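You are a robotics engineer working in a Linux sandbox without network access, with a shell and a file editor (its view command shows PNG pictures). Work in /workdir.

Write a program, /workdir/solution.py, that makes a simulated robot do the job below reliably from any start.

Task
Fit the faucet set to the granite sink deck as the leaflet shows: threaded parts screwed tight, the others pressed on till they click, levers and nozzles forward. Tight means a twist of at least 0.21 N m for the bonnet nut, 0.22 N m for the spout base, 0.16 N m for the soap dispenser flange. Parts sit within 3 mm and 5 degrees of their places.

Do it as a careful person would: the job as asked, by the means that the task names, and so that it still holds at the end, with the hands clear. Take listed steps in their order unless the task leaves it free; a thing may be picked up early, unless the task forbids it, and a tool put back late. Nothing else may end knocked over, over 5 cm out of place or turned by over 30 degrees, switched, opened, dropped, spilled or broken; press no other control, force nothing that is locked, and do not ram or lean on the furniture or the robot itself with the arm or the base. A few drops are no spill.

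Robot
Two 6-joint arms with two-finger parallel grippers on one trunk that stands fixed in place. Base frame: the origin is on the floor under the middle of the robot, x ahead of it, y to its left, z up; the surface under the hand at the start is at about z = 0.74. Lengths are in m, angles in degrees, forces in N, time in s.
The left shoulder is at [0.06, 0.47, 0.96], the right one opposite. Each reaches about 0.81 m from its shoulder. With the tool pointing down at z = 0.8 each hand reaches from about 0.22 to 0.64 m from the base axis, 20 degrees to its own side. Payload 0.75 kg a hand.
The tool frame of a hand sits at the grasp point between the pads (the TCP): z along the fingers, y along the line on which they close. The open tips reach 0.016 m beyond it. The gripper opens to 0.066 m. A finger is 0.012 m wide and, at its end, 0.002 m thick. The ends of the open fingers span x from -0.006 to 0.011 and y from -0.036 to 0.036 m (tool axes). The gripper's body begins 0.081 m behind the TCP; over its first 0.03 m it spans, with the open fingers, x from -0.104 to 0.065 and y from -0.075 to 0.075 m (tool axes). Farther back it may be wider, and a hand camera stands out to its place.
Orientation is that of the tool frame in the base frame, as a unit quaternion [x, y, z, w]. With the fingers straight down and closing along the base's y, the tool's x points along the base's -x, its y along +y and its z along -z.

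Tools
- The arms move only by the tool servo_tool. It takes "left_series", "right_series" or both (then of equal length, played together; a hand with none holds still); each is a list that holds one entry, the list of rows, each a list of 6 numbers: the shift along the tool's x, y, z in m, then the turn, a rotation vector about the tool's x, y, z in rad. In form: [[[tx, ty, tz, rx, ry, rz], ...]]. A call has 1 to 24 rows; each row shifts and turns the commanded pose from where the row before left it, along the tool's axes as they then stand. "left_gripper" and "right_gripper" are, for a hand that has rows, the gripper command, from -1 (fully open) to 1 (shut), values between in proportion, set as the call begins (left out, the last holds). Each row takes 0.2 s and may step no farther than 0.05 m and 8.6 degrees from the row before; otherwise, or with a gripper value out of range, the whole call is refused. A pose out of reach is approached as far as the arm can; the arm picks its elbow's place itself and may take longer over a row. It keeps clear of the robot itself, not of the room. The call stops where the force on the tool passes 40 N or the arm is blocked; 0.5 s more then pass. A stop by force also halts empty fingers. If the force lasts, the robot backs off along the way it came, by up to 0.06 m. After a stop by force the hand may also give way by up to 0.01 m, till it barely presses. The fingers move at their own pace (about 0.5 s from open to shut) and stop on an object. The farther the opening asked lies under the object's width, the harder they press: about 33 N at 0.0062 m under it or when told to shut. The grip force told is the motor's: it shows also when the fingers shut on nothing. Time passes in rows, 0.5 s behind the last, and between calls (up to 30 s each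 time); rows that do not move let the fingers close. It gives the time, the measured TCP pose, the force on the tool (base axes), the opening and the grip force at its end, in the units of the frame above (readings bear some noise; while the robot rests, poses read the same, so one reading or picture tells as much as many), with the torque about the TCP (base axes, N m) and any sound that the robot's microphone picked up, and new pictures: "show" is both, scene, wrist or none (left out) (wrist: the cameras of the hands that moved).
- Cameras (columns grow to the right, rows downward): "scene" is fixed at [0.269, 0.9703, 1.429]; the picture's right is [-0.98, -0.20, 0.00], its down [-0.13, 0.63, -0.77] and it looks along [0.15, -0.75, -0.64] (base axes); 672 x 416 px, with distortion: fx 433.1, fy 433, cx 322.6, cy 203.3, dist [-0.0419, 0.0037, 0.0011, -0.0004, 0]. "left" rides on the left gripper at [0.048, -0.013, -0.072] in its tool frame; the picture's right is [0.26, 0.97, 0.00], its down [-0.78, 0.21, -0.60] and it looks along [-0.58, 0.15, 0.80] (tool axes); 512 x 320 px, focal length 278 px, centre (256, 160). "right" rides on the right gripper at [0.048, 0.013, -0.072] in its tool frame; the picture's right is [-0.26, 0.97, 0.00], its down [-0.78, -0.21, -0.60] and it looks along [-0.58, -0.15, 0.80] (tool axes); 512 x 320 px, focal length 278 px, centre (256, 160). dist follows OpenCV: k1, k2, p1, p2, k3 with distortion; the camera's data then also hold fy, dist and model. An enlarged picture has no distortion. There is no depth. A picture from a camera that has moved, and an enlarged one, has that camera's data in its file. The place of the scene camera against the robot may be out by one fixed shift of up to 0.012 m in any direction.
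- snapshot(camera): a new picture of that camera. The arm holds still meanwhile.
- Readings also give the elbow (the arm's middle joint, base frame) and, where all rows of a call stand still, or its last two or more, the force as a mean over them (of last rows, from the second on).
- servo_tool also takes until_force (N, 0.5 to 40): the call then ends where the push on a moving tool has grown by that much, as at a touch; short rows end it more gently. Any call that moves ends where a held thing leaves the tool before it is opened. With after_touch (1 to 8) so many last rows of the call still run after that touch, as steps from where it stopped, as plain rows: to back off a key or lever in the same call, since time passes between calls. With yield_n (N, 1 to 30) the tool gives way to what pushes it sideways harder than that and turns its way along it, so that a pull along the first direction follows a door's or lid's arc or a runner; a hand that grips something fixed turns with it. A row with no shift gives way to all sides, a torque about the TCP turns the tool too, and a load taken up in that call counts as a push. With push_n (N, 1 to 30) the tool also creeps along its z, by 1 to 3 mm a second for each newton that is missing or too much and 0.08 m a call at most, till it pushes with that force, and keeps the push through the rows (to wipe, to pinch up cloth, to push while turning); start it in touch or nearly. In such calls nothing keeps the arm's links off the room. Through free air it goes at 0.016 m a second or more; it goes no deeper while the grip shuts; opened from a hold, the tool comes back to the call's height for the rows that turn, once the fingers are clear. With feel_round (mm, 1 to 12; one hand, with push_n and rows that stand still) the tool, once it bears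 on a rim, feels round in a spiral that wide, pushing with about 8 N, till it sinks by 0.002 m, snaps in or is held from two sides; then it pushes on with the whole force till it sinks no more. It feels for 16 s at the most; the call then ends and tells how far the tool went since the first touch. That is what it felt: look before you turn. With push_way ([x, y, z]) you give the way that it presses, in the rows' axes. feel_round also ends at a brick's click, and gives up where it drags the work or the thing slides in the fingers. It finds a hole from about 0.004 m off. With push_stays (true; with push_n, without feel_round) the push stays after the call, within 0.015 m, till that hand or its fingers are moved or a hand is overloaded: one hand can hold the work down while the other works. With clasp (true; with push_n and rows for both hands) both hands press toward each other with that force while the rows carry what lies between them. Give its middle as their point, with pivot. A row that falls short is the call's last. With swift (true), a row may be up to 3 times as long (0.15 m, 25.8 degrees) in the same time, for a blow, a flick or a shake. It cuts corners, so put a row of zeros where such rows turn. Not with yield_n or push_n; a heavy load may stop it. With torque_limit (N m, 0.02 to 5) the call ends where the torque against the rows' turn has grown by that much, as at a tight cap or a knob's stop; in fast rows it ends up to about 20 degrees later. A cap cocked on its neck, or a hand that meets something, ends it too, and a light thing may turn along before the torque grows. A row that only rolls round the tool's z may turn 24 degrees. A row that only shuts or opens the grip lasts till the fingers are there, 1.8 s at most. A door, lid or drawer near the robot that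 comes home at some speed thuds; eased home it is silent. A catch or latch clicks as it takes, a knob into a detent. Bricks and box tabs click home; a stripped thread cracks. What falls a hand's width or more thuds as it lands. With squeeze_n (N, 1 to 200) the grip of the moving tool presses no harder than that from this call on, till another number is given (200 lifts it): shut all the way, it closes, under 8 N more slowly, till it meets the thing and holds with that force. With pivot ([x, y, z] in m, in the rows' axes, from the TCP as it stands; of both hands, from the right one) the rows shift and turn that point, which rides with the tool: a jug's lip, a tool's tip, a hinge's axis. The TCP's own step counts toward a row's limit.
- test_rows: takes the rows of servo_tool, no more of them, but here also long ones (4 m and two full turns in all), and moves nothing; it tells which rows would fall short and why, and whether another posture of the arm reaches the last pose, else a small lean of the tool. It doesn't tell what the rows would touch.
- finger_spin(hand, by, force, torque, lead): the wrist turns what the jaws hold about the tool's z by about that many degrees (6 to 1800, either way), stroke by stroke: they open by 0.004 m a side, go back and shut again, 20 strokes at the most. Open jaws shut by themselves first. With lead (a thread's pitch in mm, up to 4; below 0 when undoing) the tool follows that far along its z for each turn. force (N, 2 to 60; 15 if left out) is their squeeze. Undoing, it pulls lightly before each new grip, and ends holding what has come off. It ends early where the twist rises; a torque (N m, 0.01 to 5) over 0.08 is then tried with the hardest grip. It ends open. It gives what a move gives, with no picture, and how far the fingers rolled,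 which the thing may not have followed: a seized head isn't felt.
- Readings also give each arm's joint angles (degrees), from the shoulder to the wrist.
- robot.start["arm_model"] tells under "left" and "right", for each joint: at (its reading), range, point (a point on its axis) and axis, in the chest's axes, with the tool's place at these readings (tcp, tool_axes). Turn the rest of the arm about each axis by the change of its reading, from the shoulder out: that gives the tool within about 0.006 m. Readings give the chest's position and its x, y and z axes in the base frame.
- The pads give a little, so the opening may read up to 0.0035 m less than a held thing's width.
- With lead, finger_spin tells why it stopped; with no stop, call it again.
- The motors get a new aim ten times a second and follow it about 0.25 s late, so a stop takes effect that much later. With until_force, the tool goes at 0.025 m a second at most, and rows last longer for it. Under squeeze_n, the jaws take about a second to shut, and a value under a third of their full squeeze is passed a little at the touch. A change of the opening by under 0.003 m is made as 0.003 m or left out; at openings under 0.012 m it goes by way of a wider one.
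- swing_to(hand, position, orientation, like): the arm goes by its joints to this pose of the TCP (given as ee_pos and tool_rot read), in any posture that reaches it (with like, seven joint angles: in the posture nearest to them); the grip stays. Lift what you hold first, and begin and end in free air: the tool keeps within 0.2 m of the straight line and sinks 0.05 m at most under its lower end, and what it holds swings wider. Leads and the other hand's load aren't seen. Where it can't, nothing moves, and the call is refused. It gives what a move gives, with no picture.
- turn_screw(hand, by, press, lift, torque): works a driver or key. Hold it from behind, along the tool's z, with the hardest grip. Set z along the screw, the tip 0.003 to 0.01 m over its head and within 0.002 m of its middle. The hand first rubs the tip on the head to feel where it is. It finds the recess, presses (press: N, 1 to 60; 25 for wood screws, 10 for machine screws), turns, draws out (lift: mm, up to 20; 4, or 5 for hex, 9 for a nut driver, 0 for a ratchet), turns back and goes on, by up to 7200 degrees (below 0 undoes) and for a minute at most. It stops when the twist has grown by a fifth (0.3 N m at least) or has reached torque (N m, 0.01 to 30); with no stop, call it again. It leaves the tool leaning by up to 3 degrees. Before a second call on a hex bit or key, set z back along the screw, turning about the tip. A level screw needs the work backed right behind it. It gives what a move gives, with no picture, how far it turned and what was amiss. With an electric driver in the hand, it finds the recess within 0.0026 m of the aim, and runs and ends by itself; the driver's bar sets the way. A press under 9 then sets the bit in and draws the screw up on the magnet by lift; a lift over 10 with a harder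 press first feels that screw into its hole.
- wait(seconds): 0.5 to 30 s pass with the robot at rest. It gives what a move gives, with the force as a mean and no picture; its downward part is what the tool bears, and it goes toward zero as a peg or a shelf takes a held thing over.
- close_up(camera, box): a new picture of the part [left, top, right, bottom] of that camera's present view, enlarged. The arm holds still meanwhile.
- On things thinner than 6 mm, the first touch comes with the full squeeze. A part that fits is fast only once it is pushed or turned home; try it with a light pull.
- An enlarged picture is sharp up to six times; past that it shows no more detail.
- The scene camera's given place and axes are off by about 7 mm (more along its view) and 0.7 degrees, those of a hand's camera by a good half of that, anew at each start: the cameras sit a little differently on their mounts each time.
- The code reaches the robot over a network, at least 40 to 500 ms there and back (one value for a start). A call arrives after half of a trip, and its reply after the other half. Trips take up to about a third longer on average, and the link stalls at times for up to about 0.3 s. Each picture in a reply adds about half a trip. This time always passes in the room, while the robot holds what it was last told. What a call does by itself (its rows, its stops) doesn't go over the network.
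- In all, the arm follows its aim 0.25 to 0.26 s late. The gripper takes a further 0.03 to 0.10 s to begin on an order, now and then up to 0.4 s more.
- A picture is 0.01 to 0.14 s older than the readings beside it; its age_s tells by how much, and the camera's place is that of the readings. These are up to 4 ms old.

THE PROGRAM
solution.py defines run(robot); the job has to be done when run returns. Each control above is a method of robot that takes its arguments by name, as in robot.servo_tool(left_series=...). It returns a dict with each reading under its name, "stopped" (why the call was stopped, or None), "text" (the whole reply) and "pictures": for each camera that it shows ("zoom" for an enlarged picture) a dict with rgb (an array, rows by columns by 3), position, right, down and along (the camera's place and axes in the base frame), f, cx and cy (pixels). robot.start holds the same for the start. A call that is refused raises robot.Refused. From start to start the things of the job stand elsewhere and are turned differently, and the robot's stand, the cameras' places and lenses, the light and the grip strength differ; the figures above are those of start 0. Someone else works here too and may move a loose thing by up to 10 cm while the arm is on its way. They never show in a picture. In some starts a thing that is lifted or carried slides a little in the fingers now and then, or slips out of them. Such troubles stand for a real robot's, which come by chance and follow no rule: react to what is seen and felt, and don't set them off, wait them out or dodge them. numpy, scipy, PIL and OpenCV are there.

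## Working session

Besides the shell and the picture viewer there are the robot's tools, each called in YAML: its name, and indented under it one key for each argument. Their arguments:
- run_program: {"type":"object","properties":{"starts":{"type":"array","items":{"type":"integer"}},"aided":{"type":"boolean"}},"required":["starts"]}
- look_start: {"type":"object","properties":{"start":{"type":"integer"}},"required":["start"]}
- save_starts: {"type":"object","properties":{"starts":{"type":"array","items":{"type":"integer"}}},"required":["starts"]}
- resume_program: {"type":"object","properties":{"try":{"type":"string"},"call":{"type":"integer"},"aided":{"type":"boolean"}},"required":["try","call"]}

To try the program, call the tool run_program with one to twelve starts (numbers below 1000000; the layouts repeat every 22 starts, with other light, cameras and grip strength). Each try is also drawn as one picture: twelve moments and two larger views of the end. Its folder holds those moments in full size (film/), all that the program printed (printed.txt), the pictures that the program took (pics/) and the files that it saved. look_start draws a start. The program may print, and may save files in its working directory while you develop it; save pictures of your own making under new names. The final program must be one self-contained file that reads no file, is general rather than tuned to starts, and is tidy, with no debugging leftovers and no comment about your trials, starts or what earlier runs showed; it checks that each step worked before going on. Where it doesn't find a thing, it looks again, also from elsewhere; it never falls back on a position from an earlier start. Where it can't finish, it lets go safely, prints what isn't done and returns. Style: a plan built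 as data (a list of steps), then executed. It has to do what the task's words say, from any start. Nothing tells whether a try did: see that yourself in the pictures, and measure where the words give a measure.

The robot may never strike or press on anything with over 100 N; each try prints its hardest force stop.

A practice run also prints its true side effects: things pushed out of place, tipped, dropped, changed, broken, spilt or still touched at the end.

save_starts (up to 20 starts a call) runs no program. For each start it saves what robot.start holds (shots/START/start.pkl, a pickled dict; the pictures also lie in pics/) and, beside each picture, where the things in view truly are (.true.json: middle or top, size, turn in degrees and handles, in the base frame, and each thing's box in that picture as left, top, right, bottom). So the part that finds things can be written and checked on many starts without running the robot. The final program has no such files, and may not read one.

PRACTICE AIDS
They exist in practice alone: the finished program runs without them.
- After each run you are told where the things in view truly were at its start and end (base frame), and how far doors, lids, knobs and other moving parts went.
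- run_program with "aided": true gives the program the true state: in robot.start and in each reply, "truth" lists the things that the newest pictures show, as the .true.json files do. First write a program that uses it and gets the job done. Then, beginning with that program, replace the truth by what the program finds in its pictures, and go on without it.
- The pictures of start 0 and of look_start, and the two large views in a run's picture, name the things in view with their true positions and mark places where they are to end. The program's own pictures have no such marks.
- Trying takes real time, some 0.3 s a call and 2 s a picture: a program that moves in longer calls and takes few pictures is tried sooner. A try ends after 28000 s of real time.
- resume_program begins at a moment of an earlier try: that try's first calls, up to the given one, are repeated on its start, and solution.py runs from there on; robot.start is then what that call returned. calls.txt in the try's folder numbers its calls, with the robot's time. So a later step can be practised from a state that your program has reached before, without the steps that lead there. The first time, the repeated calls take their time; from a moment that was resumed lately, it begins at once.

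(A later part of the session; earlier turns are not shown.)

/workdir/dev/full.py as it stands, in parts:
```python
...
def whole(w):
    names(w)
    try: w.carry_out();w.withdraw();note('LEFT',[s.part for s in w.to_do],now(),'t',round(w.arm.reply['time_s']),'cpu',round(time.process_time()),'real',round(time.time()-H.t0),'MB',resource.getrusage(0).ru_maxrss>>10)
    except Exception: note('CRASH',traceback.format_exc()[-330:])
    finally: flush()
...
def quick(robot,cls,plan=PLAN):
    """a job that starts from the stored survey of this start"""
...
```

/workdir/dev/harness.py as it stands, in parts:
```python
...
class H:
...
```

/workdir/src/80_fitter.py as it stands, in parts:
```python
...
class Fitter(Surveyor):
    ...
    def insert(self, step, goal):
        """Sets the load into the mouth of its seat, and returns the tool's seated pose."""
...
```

```bash
cd /workdir && cat src/75_plan.py src/90_job.py && cat dev/build.py && cat dev/full.py
```

```text
# ---------------------------------------------------------------- the plan

@dataclass(frozen=True)
class Step:
    """A part and its station, and how it is fastened there.

    Three heights over the deck (mm) tell where the part first meets its seat, how far it slides in under a
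    light touch, and where it is home. It is screwed to a twist (N m), or pressed with up to a push (N), till it
    clicks if it has a catch. A ring is dropped on, and a part that swivels can still be turned in its seat.
    A part whose foot the holding hand can't see is watched from the other hand.
    """
    part: str
    station: str
    entry: float
    slides: float
    seat: float
    twist: float = 0.0
    push: float = 33.0
    clicks: bool = False
    ring: bool = False
    swivels: bool = False
    watched: bool = False


PLAN = [
    Step("gasket", "spout stud", 25, 12, 0, push=12, ring=True),
    Step("blue cartridge", "cold valve", 22, 18.5, 1),
    Step("red cartridge", "hot valve", 22, 18.5, 1),
    Step("spout base", "spout stud", 25, 8, 3, twist=0.22),
    Step("nut", "cold valve", 25, 21, 13, twist=0.21),
    Step("nut", "hot valve", 25, 21, 13, twist=0.21),
    Step("escutcheon", "cold valve", 29, 0, 0, push=12),
    Step("escutcheon", "hot valve", 29, 0, 0, push=12),
    Step("cold lever", "cold valve", 57, 43, 37, clicks=True),
    Step("hot lever", "hot valve", 57, 43, 37, clicks=True),
    Step("blue button", "cold valve", 69, 65.5, 62, clicks=True),
    Step("red button", "hot valve", 69, 65.5, 62, clicks=True),
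    Step("cap", "air gap body", 34, 28, 22, clicks=True),
    Step("cover", "air gap body", 38, 8, 0, clicks=True),
    Step("flange", "soap stud", 15, 8, 0, twist=0.16),
    Step("holder", "sprayer hole", 0, -8, -14, clicks=True),
    Step("pump", "soap stud", 4, -28, -28, push=10),
    Step("pump head", "soap stud", 50, 45, 39, clicks=True, swivels=True),
    Step("sprayer", "sprayer hole", 26, -4, -4, push=10, swivels=True),
    Step("spout", "spout stud", 43, 19, 14, clicks=True, watched=True),
]
# ---------------------------------------------------------------- the job

ATTEMPTS = 6
HEIGHT_TOLERANCE = 3 * MM
TURN_TOLERANCE = 2.5 * DEG
LOCKED_TURN_TOLERANCE = 4.2 * DEG


class Job(Shifter):
    """Works through a plan, and starts a step over when it goes wrong."""

    def __init__(self, robot, plan):
        super().__init__(robot)
        self.troubles = (Failed, robot.Refused, ArithmeticError, LookupError, ValueError, cv2.error)
        self.to_do = list(plan)

    def part_for(self, step):
        things = [thing for thing in self.scene.of_kind(step.part) if thing.loose]
        if not things:
            raise Lost(f"the {step.part} can't be found")
        return min(things, key=lambda thing: np.linalg.norm((thing.pose - self.home(step))[:3, 3]))

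    def mount(self, step, thing, latched=False):
        """Brings a part to its station, by as many moves as that takes, and fastens it; returns whether it got fast."""
        for _ in range(8):
            move = self.router.next_move(thing, shift(z=step.entry * step.ring * MM) @ self.home(step), step)
            if self.aim_at(thing, move):
                self.grab(thing, move)
                if latched:
                    self.pull_off()
                self.lift()
                if move.final and step.ring:
                    return self.drop(step, move.pose)
                if move.final:
                    return self.fasten(step, self.insert(step, move.pose))
                self.set_down(move.pose)
                latched = False
        raise Failed(f"the {step.part} can't be brought to its station")

    def finish(self, step, thing, fast):
        """Checks a part on its station, and presses, turns or refits it until it sits right."""
        presses = nudges = 0
        for _ in range(14):
            height, turned = self.check(step, thing)
            if step.swivels and abs(turned) > min(TURN_TOLERANCE + nudges * DEG / 2, LOCKED_TURN_TOLERANCE):
                self.straighten(step, thing, -np.sign(turned) * min(1 + nudges, 4) * DEG)
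                nudges += abs(turned) < 8 * DEG
            elif abs(turned) > LOCKED_TURN_TOLERANCE or not self.in_line(step, thing):
                fast = self.mount(step, thing, latched=step.clicks)
            elif fast and height < HEIGHT_TOLERANCE + presses * MM:
                return
            elif presses < 3:
                fast, presses = self.fasten_again(step, thing), presses + 1
            else:
                break
        raise Failed(f"the {step.part} does not sit right")

    def fit(self, step):
        for _ in range(6):
            if not self.make_room(self.part_for(step), self.to_do):
                break
        thing = self.part_for(step)
        self.finish(step, thing, not self.in_line(step, thing) and self.mount(step, thing))
        thing.pose, thing.loose = self.seated(step, thing), False

    def free_hand(self):
        """Takes the hand away from the work, and leaves on the table what it holds."""
        arm = self.arm
        arm.push = 0
        if self.load and not self.load.loose:
            self.let_go()
        elif self.load:
            self.set_down(self.router.aside(arm, self.load, self.hold))
        else:
            arm.fingers(max(arm.gap, (1 - arm.grip) / 2 * GRIP_OPEN))
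            arm.glide(self.standoff(arm.target), step=0.008)

    def carry_out(self):
        """Fits the parts one by one; those that it could not fit stay in to_do."""
        failures, surveyed = 0, False
        while self.to_do and failures < ATTEMPTS:
            step = self.to_do[0]
            try:
                if failures:
                    self.free_hand()
                if not surveyed:
                    self.survey(self.to_do)
                surveyed = True
                self.fit(step)
                print(f"{step.part} fitted at the {step.station}")
                self.to_do, failures = self.to_do[1:], 0
            except self.troubles as trouble:
                print(f"{step.part}: {trouble}")
                failures, surveyed = failures + 1, False

    def withdraw(self):
        """Lets go of everything and parks the arm."""
        for action in [self.free_hand] * bool(self.to_do) + [self.park]:
            try:
                action()
            except self.troubles as trouble:
                print(trouble)


def run(robot):
    job = Job(robot, PLAN)
    job.carry_out()
    job.withdraw()
    print("Not done: " + ", ".join(step.part for step in job.to_do) if job.to_do else "All parts are fitted.")
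"""python3 dev/build.py -> writes the clean solution.py"""
import glob
open('/workdir/solution.py','w').write('\n\n'.join(open(f).read() for f in sorted(glob.glob('/workdir/src/*.py'))))
"""whole job with logging"""
from harness import *
import traceback,resource
def note(*a):
    say(*a);print(*a,file=H.steps,flush=True)
def now(): return f'#{H.base+H.robot.n}'
class J(Job):
    def find_all(s,views,steps,points=None):
        t=time.process_time();H.quiet=True;r=super().find_all(views,steps,points);H.quiet=False
        note('FIND',now(),len(views),'missing',r,round(time.process_time()-t),'s');s.V=views
        if points is not None: pickle.dump(([a.errors for a in s.arms],points,s.arm.reply.get('truth')),open('cal.pkl','wb'))
        return r
    stored=False
    def survey(s,steps):
        if s.stored: s.stored=False;return
        old=[(t.kind,t.middle) for t in s.scene.things];super().survey(steps)
        if not old: save_scene(s)
        for th in s.scene.things:
            d=[np.linalg.norm(m-th.middle) for k,m in old if k==th.kind]
            if old and (not d or min(d)>.004):
                note('  MOVED',th.kind,fmt(th.middle,n=0),'by',round(min(d or [9])*1e3),'lean',round(angle_between(th.pose[:3,2],UP)/DEG))
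                o=s.scene.around(th.middle,th);b=best_views(s.V,apply(th.pose,th.shape.points),o,1)
                if b: tile(overlay(th.shape,th.pose,b[0],size=160,others=o,text=f'{now()} found {th.kind}'))
    def fit(s,step):
        i=PLAN.index(step);snap(s,f'{i}_{H.base+H.robot.n}');note(f'STEP {i} {step.part} {now()} t{s.arm.reply["time_s"]:.0f}')
        if s.arm.reply["time_s"]>getattr(H,'cap',1e9): raise TimeoutError
        try: super().fit(step)
        except Exception as e:
            note('  TROUBLE',now(),repr(e),'<',' '.join(f.name for f in traceback.extract_tb(e.__traceback__)[1:]))
            try: scene_zoom(s.arm.pose[:3,3],.12,'trouble');wide(s.arm.view(),'trouble')
            except Exception as e2: say('nopic',e2)
            raise
    def free_hand(s):
        try: super().free_hand()
        except Exception as e: note('  FREE TROUBLE',now(),repr(e),'<',' '.join(f.name for f in traceback.extract_tb(e.__traceback__)[1:]));raise
    def grab(s,thing,move):
        T=thing.pose@move.grasp
        note(f'  grab {now()} {move.arm.name[0]} cost {move.cost:.0f} grip {thing.kind} {move.grip.low}/{move.grip.depth} tilt {math.degrees(math.acos(-T[2,2])):.0f} at {fmt(thing.middle,n=0)}'+('' if move.final else f' > {fmt(move.pose[:2,3],n=0)}'))
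        super().grab(thing,move)
    def enter(s,step,seat):
        n=H.robot.n;r=super().enter(step,seat);note(f'  enter {now()} calls {H.robot.n-n}','MISS' if r is None else fmt((r-seat)[:2,3]));return r
    def let_go(s):
        if s.load.kind=='gasket':
            P=s.arm.pose@s.hold;note(f'  drop {now()} lean {angle_between(P[:3,2],UP)/DEG:.1f} at',fmt((P-s.home(PLAN[0]))[:3,3]),'gap',s.arm.gap)
        super().let_go()
    def measure_hold(s):
        super().measure_hold()
        if s.load.kind=='gasket':
            P=s.arm.pose@s.hold;say(f'   ring lean {angle_between(P[:3,2],UP)/DEG:.1f} at',fmt((P-s.home(PLAN[0]))[:3,3]),'hold',fmt(s.hold[:3,3]),'gap',s.arm.gap,s.arm.reply[s.arm.name+'_grip_force'])
    def sight_load(s,p):
        h=s.arm.pose@s.hold;super().sight_load(p);note('  sighted',now(),fmt((s.arm.pose@s.hold-h)[:3,3]),'hold',fmt(s.hold[:3,3]))
    def face(s,goal):
        r=super().face(goal)
        if abs(heading(r))>0: note(f'  face {now()} {heading(r)/DEG:.1f}')
        return r
    def drag(s,side,pose):
        d=s.scene.deck.pose;r=super().drag(side,pose);note(f'  DRAG {now()} {side} {fmt((pose-d)[:2,3])} {heading(inverse(d)@pose)/DEG:.1f} {r}');return r
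    def screw(s,step,seat):
        n=H.robot.n;r=super().screw(step,seat);note(f'  screw {now()} calls {H.robot.n-n} twist {r:.2f}');return r
    def fasten(s,step,seat):
        r=super().fasten(step,seat)
        if not r: note('  NOT FAST',now())
        return r
    def fasten_again(s,step,thing):
        c=sum(a.clicks for a in s.arms);r=super().fasten_again(step,thing);note('  again',now(),r,'clicks',sum(a.clicks for a in s.arms)-c);return r
    def check(s,step,thing):
        r=super().check(step,thing);P=thing.middle
        T=sorted([t for t in s.arm.reply.get('truth') or [] if family(step.part).split()[-1] in t['name'] and 'deck' not in t['name']],key=lambda t:np.linalg.norm(P-t['centre']))[:1]
        note(f'  check {now()} h {r[0]*1e3:.1f} turn {r[1]/DEG:.1f} lean {angle_between(thing.pose[:3,2],UP)/DEG:.0f}',*[f"| true foot {t['foot_top_z'][0]*1e3-808-step.seat:.0f} tilt {t['tilt']}" for t in T]);return r
def begin(robot):
    H.steps=open('steps.txt','w');return start(robot)
def whole(w):
    names(w)
    try: w.carry_out();w.withdraw();note('LEFT',[s.part for s in w.to_do],now(),'t',round(w.arm.reply['time_s']),'cpu',round(time.process_time()),'real',round(time.time()-H.t0),'MB',resource.getrusage(0).ru_maxrss>>10)
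    except Exception: note('CRASH',traceback.format_exc()[-330:])
    finally: flush()
def which(robot):
    for n in range(22):
        try:
            if np.allclose(pickle.load(open(f'/workdir/shots/{n}/start.pkl','rb'))['left_ee_pos'],robot.start['left_ee_pos'],atol=2e-4): return n
        except FileNotFoundError: pass
def quick(robot,cls,plan=PLAN):
    """a job that starts from the stored survey of this start"""
    n=which(robot);d=sorted(glob.glob(f'/workdir/runs/03[12]_start{n}'))[-1];w=cls(begin(robot),plan);w.number=n;w.stored=True;names(w)
    for a,e in zip(w.arms,pickle.load(open(d+'/cal.pkl','rb'))[0]):
        w.scene.table=TABLE+HEADROOM-.02;w.arm=a;w.park()
    for a,e in zip(w.arms,pickle.load(open(d+'/cal.pkl','rb'))[0]):
        a.errors=e;a.sample.locate();a.swing(a.q)
    w.scene.table,T=pickle.load(open(d+'/things.pkl','rb'))
    for k,p,l in T: w.scene.add(k,p,l)
    if not w.scene.of_kind('rails'): w.scene.add('rails',w.scene.of_kind('tray')[0].pose,True)
    w.scene.area=np.vstack([apply(t.pose,t.shape.sparse)[:,:2] for t in w.scene.things if t.kind!='sprayer'])
    return w
```

```bash
cd /workdir && cat > solution.py <<'E'
import sys; sys.path.insert(0,'/workdir/dev')
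from full import *
import lib
def run(robot):
    lib.ATTEMPTS=3;H.cap=1200
    whole(quick(robot,J,[PLAN[0],PLAN[3],PLAN[19]]))
E
cat src/70_work.py src/80_fitter.py
```

```text
# ---------------------------------------------------------------- handling parts

LIFTS = np.array([25, 50, 90, 140, 200, 260]) * MM
FOUND = 0.25
PADS = shift(3 * MM, 0, 9 * MM)


def corners(shape):
    return np.array(list(itertools.product(*zip(shape.low, shape.high))))


class Handler:
    """Moves one arm at a time, takes parts and lets go of them."""

    def __init__(self, robot):
        self.arms = [Arm(robot, "left"), Arm(robot, "right")]
        self.scene = Scene()
        self.router = Router(self.scene, self.arms)
        self.random = np.random.default_rng(0)
        self.arm = None
        self.load = self.hold = self.grip = None

    # -- getting about

    def use(self, arm):
        if self.arm is not arm:
            self.park()
        self.arm = arm

    def park(self):
        self.travel(shift(0.22, 0.55 * self.arm.side, 1.12) @ hand_down(0, 0))

    def clear(self, path, relief, margin=3):
        """Whether the hand and its load keep clear of all things along a path of joint vectors."""
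        points = self.scene.hand.points(self.arm.gap)
        if self.load:
            points = np.vstack([points, apply(self.hold, self.load.shape.sparse)])
        else:
            points = np.vstack([points, self.scene.hand.points((1 - self.arm.grip) / 2 * GRIP_OPEN)[:-len(self.scene.hand.body)]])
        points = apply(self.arm.chain(path)[-1], points)
        return (points[..., 2].min() > relief.table + relief.margins[margin] and points[..., 0].min() > 0.02
                and not relief.touches(points, margin).any())

    def column(self, q, relief):
        """Joint vectors that lift the hand from q stage by stage, drawn towards the shoulder or away as far as the reach demands."""
        arm, stages, drawn = self.arm, [q], 0.0
        tool = arm.chain(q)[-1]
        inward = unit((arm.shoulder - tool[:3, 3]) * [1, 1, 0])
        for lift in LIFTS:
            draws = drawn + np.array(sorted(np.arange(-0.06, 0.1, 0.005), key=abs))
            options = arm.solve(shift(*(lift * UP + draws[:, None] * inward).T) @ tool, stages[-1])
            fine = np.flatnonzero(arm.reaches(options))
            if not len(fine) or self.clear(stages[-1][None], relief, 1) and not self.clear(np.linspace(stages[-1], options[fine[0]], 4), relief, 0):
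                break
            stages, drawn = stages + [options[fine[0]]], draws[fine[0]]
        return stages

    def way_to(self, start, end, relief):
        """Via points that go up from the start, across and down to the end; None if there are none."""
        ups, downs = self.column(start, relief), self.column(end, relief)
        for i, j in sorted(itertools.product(range(len(ups)), range(len(downs))), key=sum):
            near = np.abs(ups[i] - downs[j]).max() < 15 * DEG
            if self.clear(np.linspace(ups[i], downs[j], 8 if near else 30), relief, 2 if near else 3):
                return ups[1:i + 1] + ups[i:i + 1] * (i > 0) + downs[j:j + 1] * (j > 0) + downs[j::-1]
        return None

    def travel(self, tool, **options):
        arm, relief = self.arm, self.scene.relief(self.load)
        end = arm.solve(tool)
        if np.isnan(end).any():
            raise Failed("out of reach")
        if not arm.aim_known:
            arm.swing(arm.goal)
        vias = self.way_to(arm.goal, end, relief)
        if vias is None:
            home = arm.solve(shift(0.3, 0.25 * arm.side, 1.1) @ hand_down(-0.5 * arm.side, 0.2))
            halves = self.way_to(arm.goal, home, relief), self.way_to(home, end, relief)
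            if None in halves:
                raise Failed("no free way")
            vias = halves[0] + halves[1]
        arm.trim = np.zeros(3)
        arm.journey(arm.legs(vias), **options)
        self.feel_load()
        if arm.cut_short:
            raise Lost("the arm was stopped on its way")

    def reach(self, tool):
        """Goes up and round to a tool pose nearby if something stands in the straight way to it."""
        arm = self.arm
        if not self.clear(np.linspace(arm.goal, arm.solve(tool, arm.goal), 12), self.scene.relief(self.load), 1):
            self.travel(tool)

    def standoff(self, tool):
        """The tool pose drawn back along the fingers until the hand is clear of all things, as far as the arm can."""
        arm, relief = self.arm, self.scene.relief()
        backs = tool @ shift(z=-np.array([0.025, 0.035, 0.05, 0.065, 0.08, 0.11]))
        for margin, (back, q) in itertools.product((2, 1, 0), zip(backs, arm.solve(backs, arm.solve(tool)))):
            if arm.reaches(q) and self.clear(q[None], relief, margin):
                return back
        return backs[1]

    # -- looking

    @staticmethod
    def places_near(tool, rises):
        """Tool poses above and behind the given one, and how far off each is."""
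        back = unit(tool[:3, 0] * [1, 1, 0])
        offsets = np.array(list(itertools.product(range(-45, 130, 15), range(-30, 35, 15), rises))) * MM
        offsets = offsets @ [back, np.cross(UP, back), UP]
        return list(zip(shift(*offsets.T) @ tool, 4 * np.linalg.norm(offsets, axis=1)))

    def cameras(self, arm, yaws, tilts):
        """Tool poses at the origin, and for each the place of the camera and its free line of sight."""
        tools = hand_down(yaws * DEG, tilts * DEG) @ turn(0, self.random.uniform(-15, 15, len(yaws)) * DEG)
        cameras = tools @ inverse(arm.sample.tool) @ arm.sample.pose
        return tools, cameras[:, :3, 3], unit(cameras[:, :3, 2] - 0.15 * cameras[:, :3, 1])

    def places_round(self, thing):
        """Tool poses of any orientation that look obliquely at a thing, and how awkward each is."""
        arm, count = self.arm, 900
        tools, eyes, sights = self.cameras(arm, self.random.uniform(-180, 180, count), self.random.uniform(-75, 35, count))
        farther = self.random.uniform(0, 0.1, count)
        tools = shift(*(thing.middle - eyes - (0.11 + 1.5 * thing.shape.radius + farther)[:, None] * sights).T) @ tools
        awkward = 0.5 + 1.5 * farther + 0.5 * np.abs(sights[:, 2] + 0.72)
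        return list(zip(*(values[arm.comfortable(arm.solve(tools))] for values in (tools, awkward))))

    def lookout(self, places, points, blockers=(), margin=3):
        """Of (tool pose, cost), the free pose from which the camera best sees the points past the fingers and the load."""
        arm, relief = self.arm, self.scene.relief(self.load)
        view = arm.sample.with_gap(arm.gap if self.load else (1 - arm.grip) / 2 * GRIP_OPEN)
        views = [view.within(view.tool @ inverse(tool)) for tool, _ in places]
        hopes = np.array([moved.shows(points).mean() - cost for moved, (_, cost) in zip(views, places)])
        options = []
        for index in np.argsort(-hopes):
            if options and (len(options) > 50 or hopes[index] < max(options, key=MERIT)[0]):
                break
            tool, cost = places[index]
            q = arm.solve(tool)
            if arm.comfortable(q) and self.clear(q[None], relief, margin):
                in_front = list(blockers) + ([(self.load.shape, tool @ self.hold)] if self.load else [])
                options.append((views[index].shows(points, in_front).mean() - cost, tool))
        if not options:
            raise Failed("no place to look from")
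        return max(options, key=MERIT)[1]

    def look_at(self, thing, tool=None):
        """A view of the thing, from near a tool pose if that shows enough of it."""
        points = apply(thing.pose, thing.shape.sparse)
        places = self.places_round(thing) + (self.places_near(tool, (30, 50, 70, 100)) if tool is not None else [])
        self.arm.set_gap(GRIP_OPEN)
        self.travel(self.lookout(places, points[::len(points) // 60 + 1], self.scene.around(thing.middle, thing)), show="wrist")
        return self.arm.view()

    def sight(self, thing, view):
        """Corrects the pose of a resting thing."""
        lean = 0.2 if thing.pose[2, 2] > 0.999 and thing.kind != "spout" else 1.5
        pose, score = locate(thing.shape, thing.pose, [view], (3.5, 3.5, 1.2, lean, lean, 5),
                             others=self.scene.around(thing.middle, thing))
        if score < FOUND:
            raise Lost(f"the {thing.kind} is not where it was")
        thing.pose = pose

    @property
    def squash(self):
        """How a soft load is narrowed between the fingers."""
        return np.diag([1, self.arm.gap / (self.grip.width * MM) if self.grip.shut else 1, 1, 1])

    def measure_hold(self):
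        """Finds how the load lies in the fingers, as far as it can be seen."""
        arm, load = self.arm, self.load
        view = arm.view().enlarged(apply(arm.pose @ self.hold, corners(load.shape)))
        others = [(shape, inverse(view.tool) @ pose) for shape, pose in self.scene.around(view.tool[:3, 3], load)]
        guesses = [(0.06, (1.2, 0.4, 1.2, 1, 1.5, 1), PADS), (0, (3.5, 0.4, 3.5, 1.5, 7, 2), PADS)]
        if not self.router.grasps(load).round:
            guesses.append((0, (1, 1, 1, 1, 1, 9), self.hold @ shift(z=self.grip.low * MM)))
        fits = [(locate(load.shape, self.squash @ self.hold, [view.within(view.tool)], spread, frame, others), favour)
                for favour, spread, frame in guesses]
        (fitted, score), _ = max(fits, key=lambda fit: fit[0][1] + fit[1])
        if 0 < score < FOUND:
            self.doubt_load()
        self.hold = fitted @ inverse(self.squash @ self.hold) @ self.hold

    def doubt_load(self):
        """Gives up on a load that is not seen where it should be. A soft one is first squeezed, to feel if it is there at all."""
        if self.grip.shut:
            self.arm.fingers((self.grip.shut - 8) * MM)
            self.feel_load(self.arm.reply[self.arm.name + "_grip_force"] < 2)
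        raise Failed(f"the {self.load.kind} lies badly in the fingers")

    def feel_load(self, gone=False):
        if self.load and (gone or self.arm.gap < max(self.grip.width * (0.6 if self.grip.shut else 1) - 8, 2) * MM):
            kind, self.load = self.load.kind, None
            raise Lost(f"the {kind} is not in the fingers")

    # -- taking and letting go

    def aim_at(self, thing, move):
        """Looks at a thing from near the grasp; returns False if it has shifted so far that the move has to be planned anew."""
        self.use(move.arm)
        planned = thing.pose @ move.grasp
        self.sight(thing, self.look_at(thing, planned))
        return np.linalg.norm((thing.pose @ move.grasp - planned)[:3, 3]) < 5 * MM

    def pinch(self, grip):
        """Closes on a soft part in small steps, and anew if it has been squashed too far."""
        for _ in range(3):
            for gap in grip.shut + np.array([7, 3.5, 0]):
                self.arm.fingers(gap * MM)
            if self.arm.gap > (grip.shut + 0.2) * MM:
                break

    def grab(self, thing, move):
        arm, tool = self.arm, thing.pose @ move.grasp
        arm.set_gap(move.grip.gap)
        self.travel(self.standoff(tool))
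        if not arm.approach(tool, tool[:3, 2]):
            raise Lost(f"the fingers met something on their way to the {thing.kind}")
        if move.grip.shut:
            self.pinch(move.grip)
        else:
            arm.fingers(0)
        self.load, self.hold, self.grip = thing, inverse(arm.pose) @ thing.pose, move.grip
        self.hold[1, 3], arm.clicks = inverse(move.grasp)[1, 3], 0
        self.feel_load()

    def lift(self):
        self.arm.glide(shift(z=0.048) @ self.arm.target, step=0.008, show="wrist")
        self.feel_load()
        self.measure_hold()

    def let_go(self):
        arm = self.arm
        if self.load.loose:
            self.load.pose = arm.pose @ self.hold
        self.load = None
        arm.fingers(self.grip.gap)
        if not arm.aim_known:
            arm.swing(arm.q)
        arm.glide(self.standoff(arm.target), step=0.008)

    def set_down(self, pose):
        thing, tool = self.load, pose @ inverse(self.hold)
        self.travel(shift(z=0.03) @ tool)
        if not self.arm.approach(shift(z=-MM) @ tool, -UP):
            self.arm.ease()
        self.let_go()
        thing.pose = shift(*((thing.pose - pose)[:3, 3] * [1, 1, 0])) @ pose

    def pick_up(self, thing, move):
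        """Takes and lifts a thing; returns False if the move has to be planned anew."""
        if not self.aim_at(thing, move):
            return False
        self.grab(thing, move)
        self.lift()
        return True
# ---------------------------------------------------------------- fitting parts to the deck

TWIST_FRICTION = 0.1


class Fitter(Surveyor):
    """Sets parts into their seats, fastens them and checks them."""

    def follow_deck(self, views, point, others=()):
        """Corrects the place of the deck and of all on it by views of a point's surroundings; returns the correction."""
        error, score = locate(self.scene.assembly(), np.eye(4), views, (2, 2, 1.2, 0.15, 0.15, 0.4), shift(*point), others)
        if 0 < score < FOUND:
            raise Lost("the deck is not where it was")
        moved = shift(*apply(error, point[None])[0]) @ turn(2, heading(error)) @ shift(*-point)
        self.scene.move_deck(moved)
        return moved

    def seated(self, step, thing):
        """The pose of a part in its seat, turned as it is now."""
        home = self.home(step)
        return home @ turn(2, heading(inverse(home) @ thing.pose))

    def in_line(self, step, thing):
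        """Whether a part is on its station, and so straight that a push can bring it home."""
        offset = np.linalg.norm((thing.pose - self.home(step))[:2, 3])
        return offset < 4 * MM and angle_between(thing.pose[:3, 2], UP) < (16 if step.ring else 5) * DEG

    def headroom(self, step):
        """Height over its seat from which a part is clear of all that stands at its station."""
        home = self.home(step)
        return max(apply(thing.pose, thing.shape.surface)[:, 2].max() for thing in self.scene.things
                   if not thing.loose and np.linalg.norm((thing.pose - home)[:2, 3]) < 0.01) - home[2, 3]

    def line_up(self, step, goal):
        """Brings the load near its seat, and returns the goal as seen from there."""
        arm, mouth = self.arm, shift(z=self.headroom(step)) @ goal
        rim = apply(mouth, lathe((14, -8), (14, 0), (7, 0), sides=12)[0].reshape(-1, 3))
        self.travel(self.lookout(self.places_near(mouth @ inverse(self.hold), (20, 35, 50, 65)), rim, margin=1), show="wrist")
        view = arm.view()
        self.measure_hold()
        return self.follow_deck([view, view.enlarged(rim)], mouth[:3, 3], [(self.load.shape, view.tool @ self.hold)]) @ goal

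    def enter(self, step, seat):
        """Feels for the mouth of the seat with light touches, and returns the tool's seated pose as felt, or None."""
        arm, top, entry = self.arm, self.headroom(step), (step.entry - step.seat) * MM
        inside = ((step.entry + step.slides) / 2 - step.seat) * MM
        stops = np.r_[top + 0.018, np.linspace(top + 0.01, entry + 0.004, 2 + int((top - entry) / 0.008))]
        spots = np.stack(np.meshgrid(*[np.linspace(-5, 5, 21) * MM] * 2), -1)
        chance, spot = np.exp(-0.5 * (spots ** 2).sum(-1) / (1.3 * MM) ** 2), np.zeros(2)
        self.reach(shift(z=stops[0]) @ seat)
        for _ in range(5):
            aim, arm.trim = shift(*spot) @ seat, arm.trim * [1, 1, 0]
            for height in stops:
                arm.glide(shift(z=height) @ aim, step=0.006)
                if height < stops[0] and (arm.pose - arm.target)[2, 3] > 6 * MM:
                    break
                arm.learn_trim((0.7, 0.7, 0.5))
            tried = (arm.pose - seat)[:2, 3]
            if self.press(aim, 8, inside - 1.2 * MM) < inside:
                return shift(*(arm.pose - seat)[:2, 3]) @ seat
            chance *= 1 - 0.85 * np.exp(-(((spots - tried) ** 2).sum(-1) / (1.3 * MM) ** 2) ** 2)
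            spot = spots.reshape(-1, 2)[ndimage.gaussian_filter(chance, 2).argmax()]
            arm.push = 0
            arm.glide(shift(z=top + 0.024) @ aim)
        return None

    @contextlib.contextmanager
    def watching(self, goal):
        """Turns the camera of the idle hand on a place for a while."""
        idle = self.arms[self.arm is self.arms[0]]
        parked, post = idle.goal, shift(0.34, 0.36 * idle.side, 1.06)
        idle.journey(idle.legs([idle.solve(post @ hand_down(math.atan2(*(goal - post)[1::-1, 3]), 25 * DEG))]))
        try:
            yield
        finally:
            idle.journey(idle.legs([parked]))

    def sight_load(self, point):
        """Finds where the load is against the deck near a point, from both hands at once."""
        arm, load = self.arm, self.load
        pose, views = arm.pose @ self.squash @ self.hold, []
        for watcher in self.arms:
            view = watcher.view().enlarged(np.vstack([apply(pose, load.shape.sparse), point + np.array([[1, 1, -1], [-1, -1, -1]]) * 0.026]))
            error, score = locate(self.scene.assembly(), np.eye(4), [view], (2, 2, 2, 0.1, 0.1, 0.1), shift(*point), [(load.shape, pose)])
            views += [view.within(error)] * bool(score > FOUND)
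        spread = (1.5, 1.5, 1.5, 2, 2, 0.1 if self.router.grasps(load).round else 2.5)
        seen, score = locate(load.shape, pose, views, spread, others=self.scene.around(point, load))
        if views and score < FOUND:
            self.doubt_load()
        self.hold = inverse(arm.pose) @ seen @ inverse(pose) @ arm.pose @ self.hold

    def hover(self, goal, heights):
        """Brings the load down over a goal, with stops at which the aim is corrected."""
        self.reach(shift(z=heights[0]) @ goal @ inverse(self.hold))
        for height in heights:
            self.arm.glide(shift(z=height) @ goal @ inverse(self.hold), step=0.006)
            self.arm.learn_trim((0.6, 0.6, 0.5))

    def drop(self, step, goal):
        """Centres a ring just over its stud and lets it fall. Pushed on, it would tip in the fingers and jam."""
        arm, ring = self.arm, self.load
        with self.watching(goal):
            goal = shift(z=(step.entry + 4) * MM) @ self.line_up(step, shift(z=-step.entry * MM) @ goal)
            self.hover(goal, [14 * MM, 7 * MM, 2 * MM])
            self.sight_load(goal[:3, 3])
            arm.creep(shift(*goal[:3, 3] - (arm.pose @ self.hold)[:3, 3]) @ arm.pose)
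            self.let_go()
        ring.pose = self.home(step)
        return True

    def face(self, goal):
        """Turns the load about its axis until it points as the goal does; returns the turn."""
        arm, turned = self.arm, np.eye(4)
        for _ in range(3):
            self.measure_hold()
            pose = arm.pose @ self.hold
            error = heading(inverse(pose) @ goal)
            if abs(error) < 1.2 * DEG:
                break
            fix = about(shift(*pose[:3, 3]), turn(2, error))
            arm.glide(fix @ arm.target, step=0.003, show="wrist")
            turned = fix @ turned
        return turned

    def press(self, seat, force, depth=-1):
        """Pushes straight down until the tool is below the depth or sinks no more; returns its height over the seat.

        What the tool stays behind its command is asked of the joints as a force, so that the push does not slant.
        """
        arm = self.arm
        now, trim, clicks = arm.pose[2, 3] - seat[2, 3], arm.trim, arm.clicks
        height = min(arm.target[2, 3] - seat[2, 3] - arm.push * arm.give, now)
        for _ in range(40):
            before, limit = now, now - 0.003 - force * arm.give
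            height = max(height - 0.004 - min(arm.push, 4) * arm.give, limit)
            level = max(height, now - 0.003)
            arm.learn_trim((0.55, 0.55, 0))
            arm.push = (level - height) / arm.give + 0.1
            arm.glide(shift(z=level) @ seat, step=0.003)
            now = arm.pose[2, 3] - seat[2, 3]
            if arm.cut_short or arm.clicks > clicks or now < depth or height == limit and before - now < 0.4 * MM:
                break
        arm.trim = trim
        self.feel_load()
        return now

    def pull_off(self):
        """Pulls the load straight up until its catch lets go."""
        arm, start = self.arm, self.arm.target
        for arm.push in range(-4, -37, -4):
            arm.glide(shift(z=0.003) @ start, step=0.003)
            if arm.cut_short or (arm.pose - start)[2, 3] > 0.008:
                break
        arm.push = 0

    def stroke(self, pose):
        """The least and the greatest angle by which the hand can go round a part at this pose."""
        arm, hand, relief = self.arm, self.scene.hand, self.scene.relief(self.load)
        angles = np.arange(-130, 131, 5) * DEG
        tools = pose @ turn(2, angles) @ inverse(self.hold)
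        q = arm.solve(tools, arm.goal)
        free = arm.comfortable(q) & np.isfinite(relief.crowding(apply(tools, hand.points(self.grip.gap)), hand.margins))
        smooth = np.abs(np.diff(q, axis=0)).max(1) < 16 * DEG
        low = high = len(angles) // 2
        while high - low < 24:
            ways = [(abs(q[new, 5]), new) for new, link in ((low - 1, low - 1), (high + 1, high))
                    if 0 <= new < len(angles) and free[new] and smooth[link]]
            if not ways:
                break
            low, high = min(low, min(ways)[1]), max(high, min(ways)[1])
        return angles[low], angles[high]

    def screw(self, step, seat):
        """Turns the load home stroke by stroke, then tightens it in small steps; returns the twist reached."""
        arm = self.arm
        self.press(seat, 3)
        arm.ease()
        pose = shift(z=2 * MM) @ seat @ self.hold
        low, high = self.stroke(pose)
        period = 2 * math.pi / self.grip.sides if self.grip.sides else 5 * DEG

        def go_round(start, end, height=0.0, pace=7.5 * DEG, **options):
            angles = np.linspace(start, end, int(abs(end - start) / pace) + 2)[1:]
            arm.play(arm.through(shift(z=height) @ pose @ turn(2, angles) @ inverse(self.hold)), **options)

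        def regrip(start, end):
            arm.fingers(self.grip.gap)
            if not arm.aim_known:
                arm.swing(arm.solve(pose @ turn(2, start) @ inverse(self.hold), arm.goal))
            go_round(start, end)
            arm.learn_trim((0.5, 0.5, 0.5))
            arm.fingers(0)
            return end

        angle, turned, twists = 0.0, 0.0, None
        while turned < 5.5 * 2 * math.pi:
            if angle < low + DEG or not arm.aim_known:
                angle = regrip(angle, angle + (high - angle + DEG) // period * period)
            elif twists is None:
                go_round(angle, low, -1.5 * MM, 6 * DEG, rest=0, torque_limit=0.15)
                reached = heading(inverse(pose) @ arm.pose @ self.hold) if arm.cut_short else low
                angle, turned, twists = reached, turned + max(angle - reached, 5 * DEG), [] if arm.cut_short else None
            else:
                go_round(angle, angle - 3 * DEG, -MM, rest=1)
                angle, twists = angle - 3 * DEG, twists + [arm.torque[2] - TWIST_FRICTION]
                if twists[-1] > 1.7 * step.twist or len(twists) > 12 and max(twists) > 1.15 * step.twist:
                    return max(twists)
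                if len(twists) > 12:
                    twists = None
        raise Failed("the thread does not take")

    def insert(self, step, goal):
        """Sets the load into the mouth of its seat, and returns the tool's seated pose."""
        self.arm.clicks = 0
        for _ in range(3):
            goal = self.line_up(step, goal)
            if step.watched:
                mouth = shift(z=self.headroom(step)) @ goal
                self.hover(mouth, [20 * MM])
                with self.watching(mouth):
                    self.sight_load(mouth[:3, 3])
            seat = self.enter(step, goal @ inverse(self.hold))
            if seat is not None:
                return self.face(goal) @ seat if family(step.part) in KEYED else seat
        raise Failed(f"the {step.part} does not go in")

    def fasten(self, step, seat):
        """Screws or presses the load home and lets go of it; returns whether it was felt or heard to get fast."""
        arm, twist = self.arm, 0.0
        if step.twist:
            twist = self.screw(step, seat)
        else:
            if arm.clicks < 1 or not step.clicks:
                self.press(seat, step.push, -12 * MM)
            arm.ease()
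        self.let_go()
        return twist >= step.twist and (arm.clicks > 0 or not step.clicks)

    def fasten_again(self, step, thing):
        """Presses on the top of a part that is not home yet, or else takes hold of it anew."""
        if family(step.part) not in TOPS:
            move = self.router.regrasp(thing, bool(step.twist))
            self.aim_at(thing, move)
            self.grab(thing, move)
            return self.fasten(step, shift(z=(self.home(step) - thing.pose)[2, 3]) @ self.arm.target) or not step.twist
        top = apply(thing.pose, thing.shape.surface)[:, 2].max() - thing.shape.high[2] - self.home(step)[2, 3]
        thing.pose = self.seated(step, thing)
        move = self.router.push_on(thing)
        self.use(move.arm)
        arm = self.arm
        self.follow_deck([self.look_at(thing, shift(z=top) @ thing.pose @ move.grasp)], thing.middle, [(thing.shape, shift(z=top) @ thing.pose)])
        seat = self.seated(step, thing) @ move.grasp
        arm.set_gap(move.grip.gap)
        self.travel(shift(z=top + 0.03) @ seat)
        arm.approach(shift(z=top + 2 * MM) @ seat, -UP)
        self.press(seat, step.push, -6 * MM)
        arm.ease()
        arm.glide(shift(z=top + 0.03) @ seat)
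        return True

    def straighten(self, step, thing, beyond):
        """Turns a part in its seat towards the front, and beyond by an angle that the fingers' give takes up."""
        move = self.router.next_turn(thing, self.home(step) @ turn(2, beyond))
        if self.aim_at(thing, move):
            self.grab(thing, move)
            arm, start, angle = self.arm, self.arm.target, heading(inverse(thing.pose) @ move.pose)
            angles = np.linspace(0, angle, int(abs(angle) / (4 * DEG)) + 3)[1:]
            arm.play(arm.through(about(thing.pose, turn(2, angles)) @ start), show="wrist")
            self.face(move.pose)
            self.let_go()

    def inspect(self, step, thing, tool):
        """Finds the pose of a part on its station, if it can from near a tool pose."""
        view = self.look_at(thing, tool)
        self.follow_deck([view], thing.pose[:3, 3], [(thing.shape, thing.pose)])
        expected = self.seated(step, thing)
        details = corners(thing.shape) if thing.shape.radius < 0.08 else np.array(list(itertools.product((-0.02, 0.02), (-0.02, 0.02), (0, 0.06))))
        views, others = [view, view.enlarged(apply(expected, details))], self.scene.around(thing.middle, thing)
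        spread = (0.4, 0.4, 3, 0.7, 0.7, 1 if self.router.grasps(thing).round else 10)
        pose, score = locate(thing.shape, expected, views, spread, expected, others)
        if step.ring:
            cocked = shift(z=16 * MM) @ expected
            pose, score = max((pose, score), locate(thing.shape, cocked, views, (1, 1, 4, 11, 11, 0.1), cocked, others, tries=6), key=lambda fit: fit[1])
        if score < FOUND * (1 + step.ring) or (pose - expected)[2, 3] < -4 * MM:
            raise Lost(f"the {step.part} is not on its station")
        thing.pose = pose

    def check(self, step, thing):
        """Looks at a part on its station, and returns its height over its seat and its turn from forward."""
        try:
            self.inspect(step, thing, self.arm.target)
        except Lost:
            self.inspect(step, thing, None)
        home = self.home(step)
        return (thing.pose - home)[2, 3], heading(inverse(home) @ thing.pose) if family(step.part) in KEYED else 0.0
```

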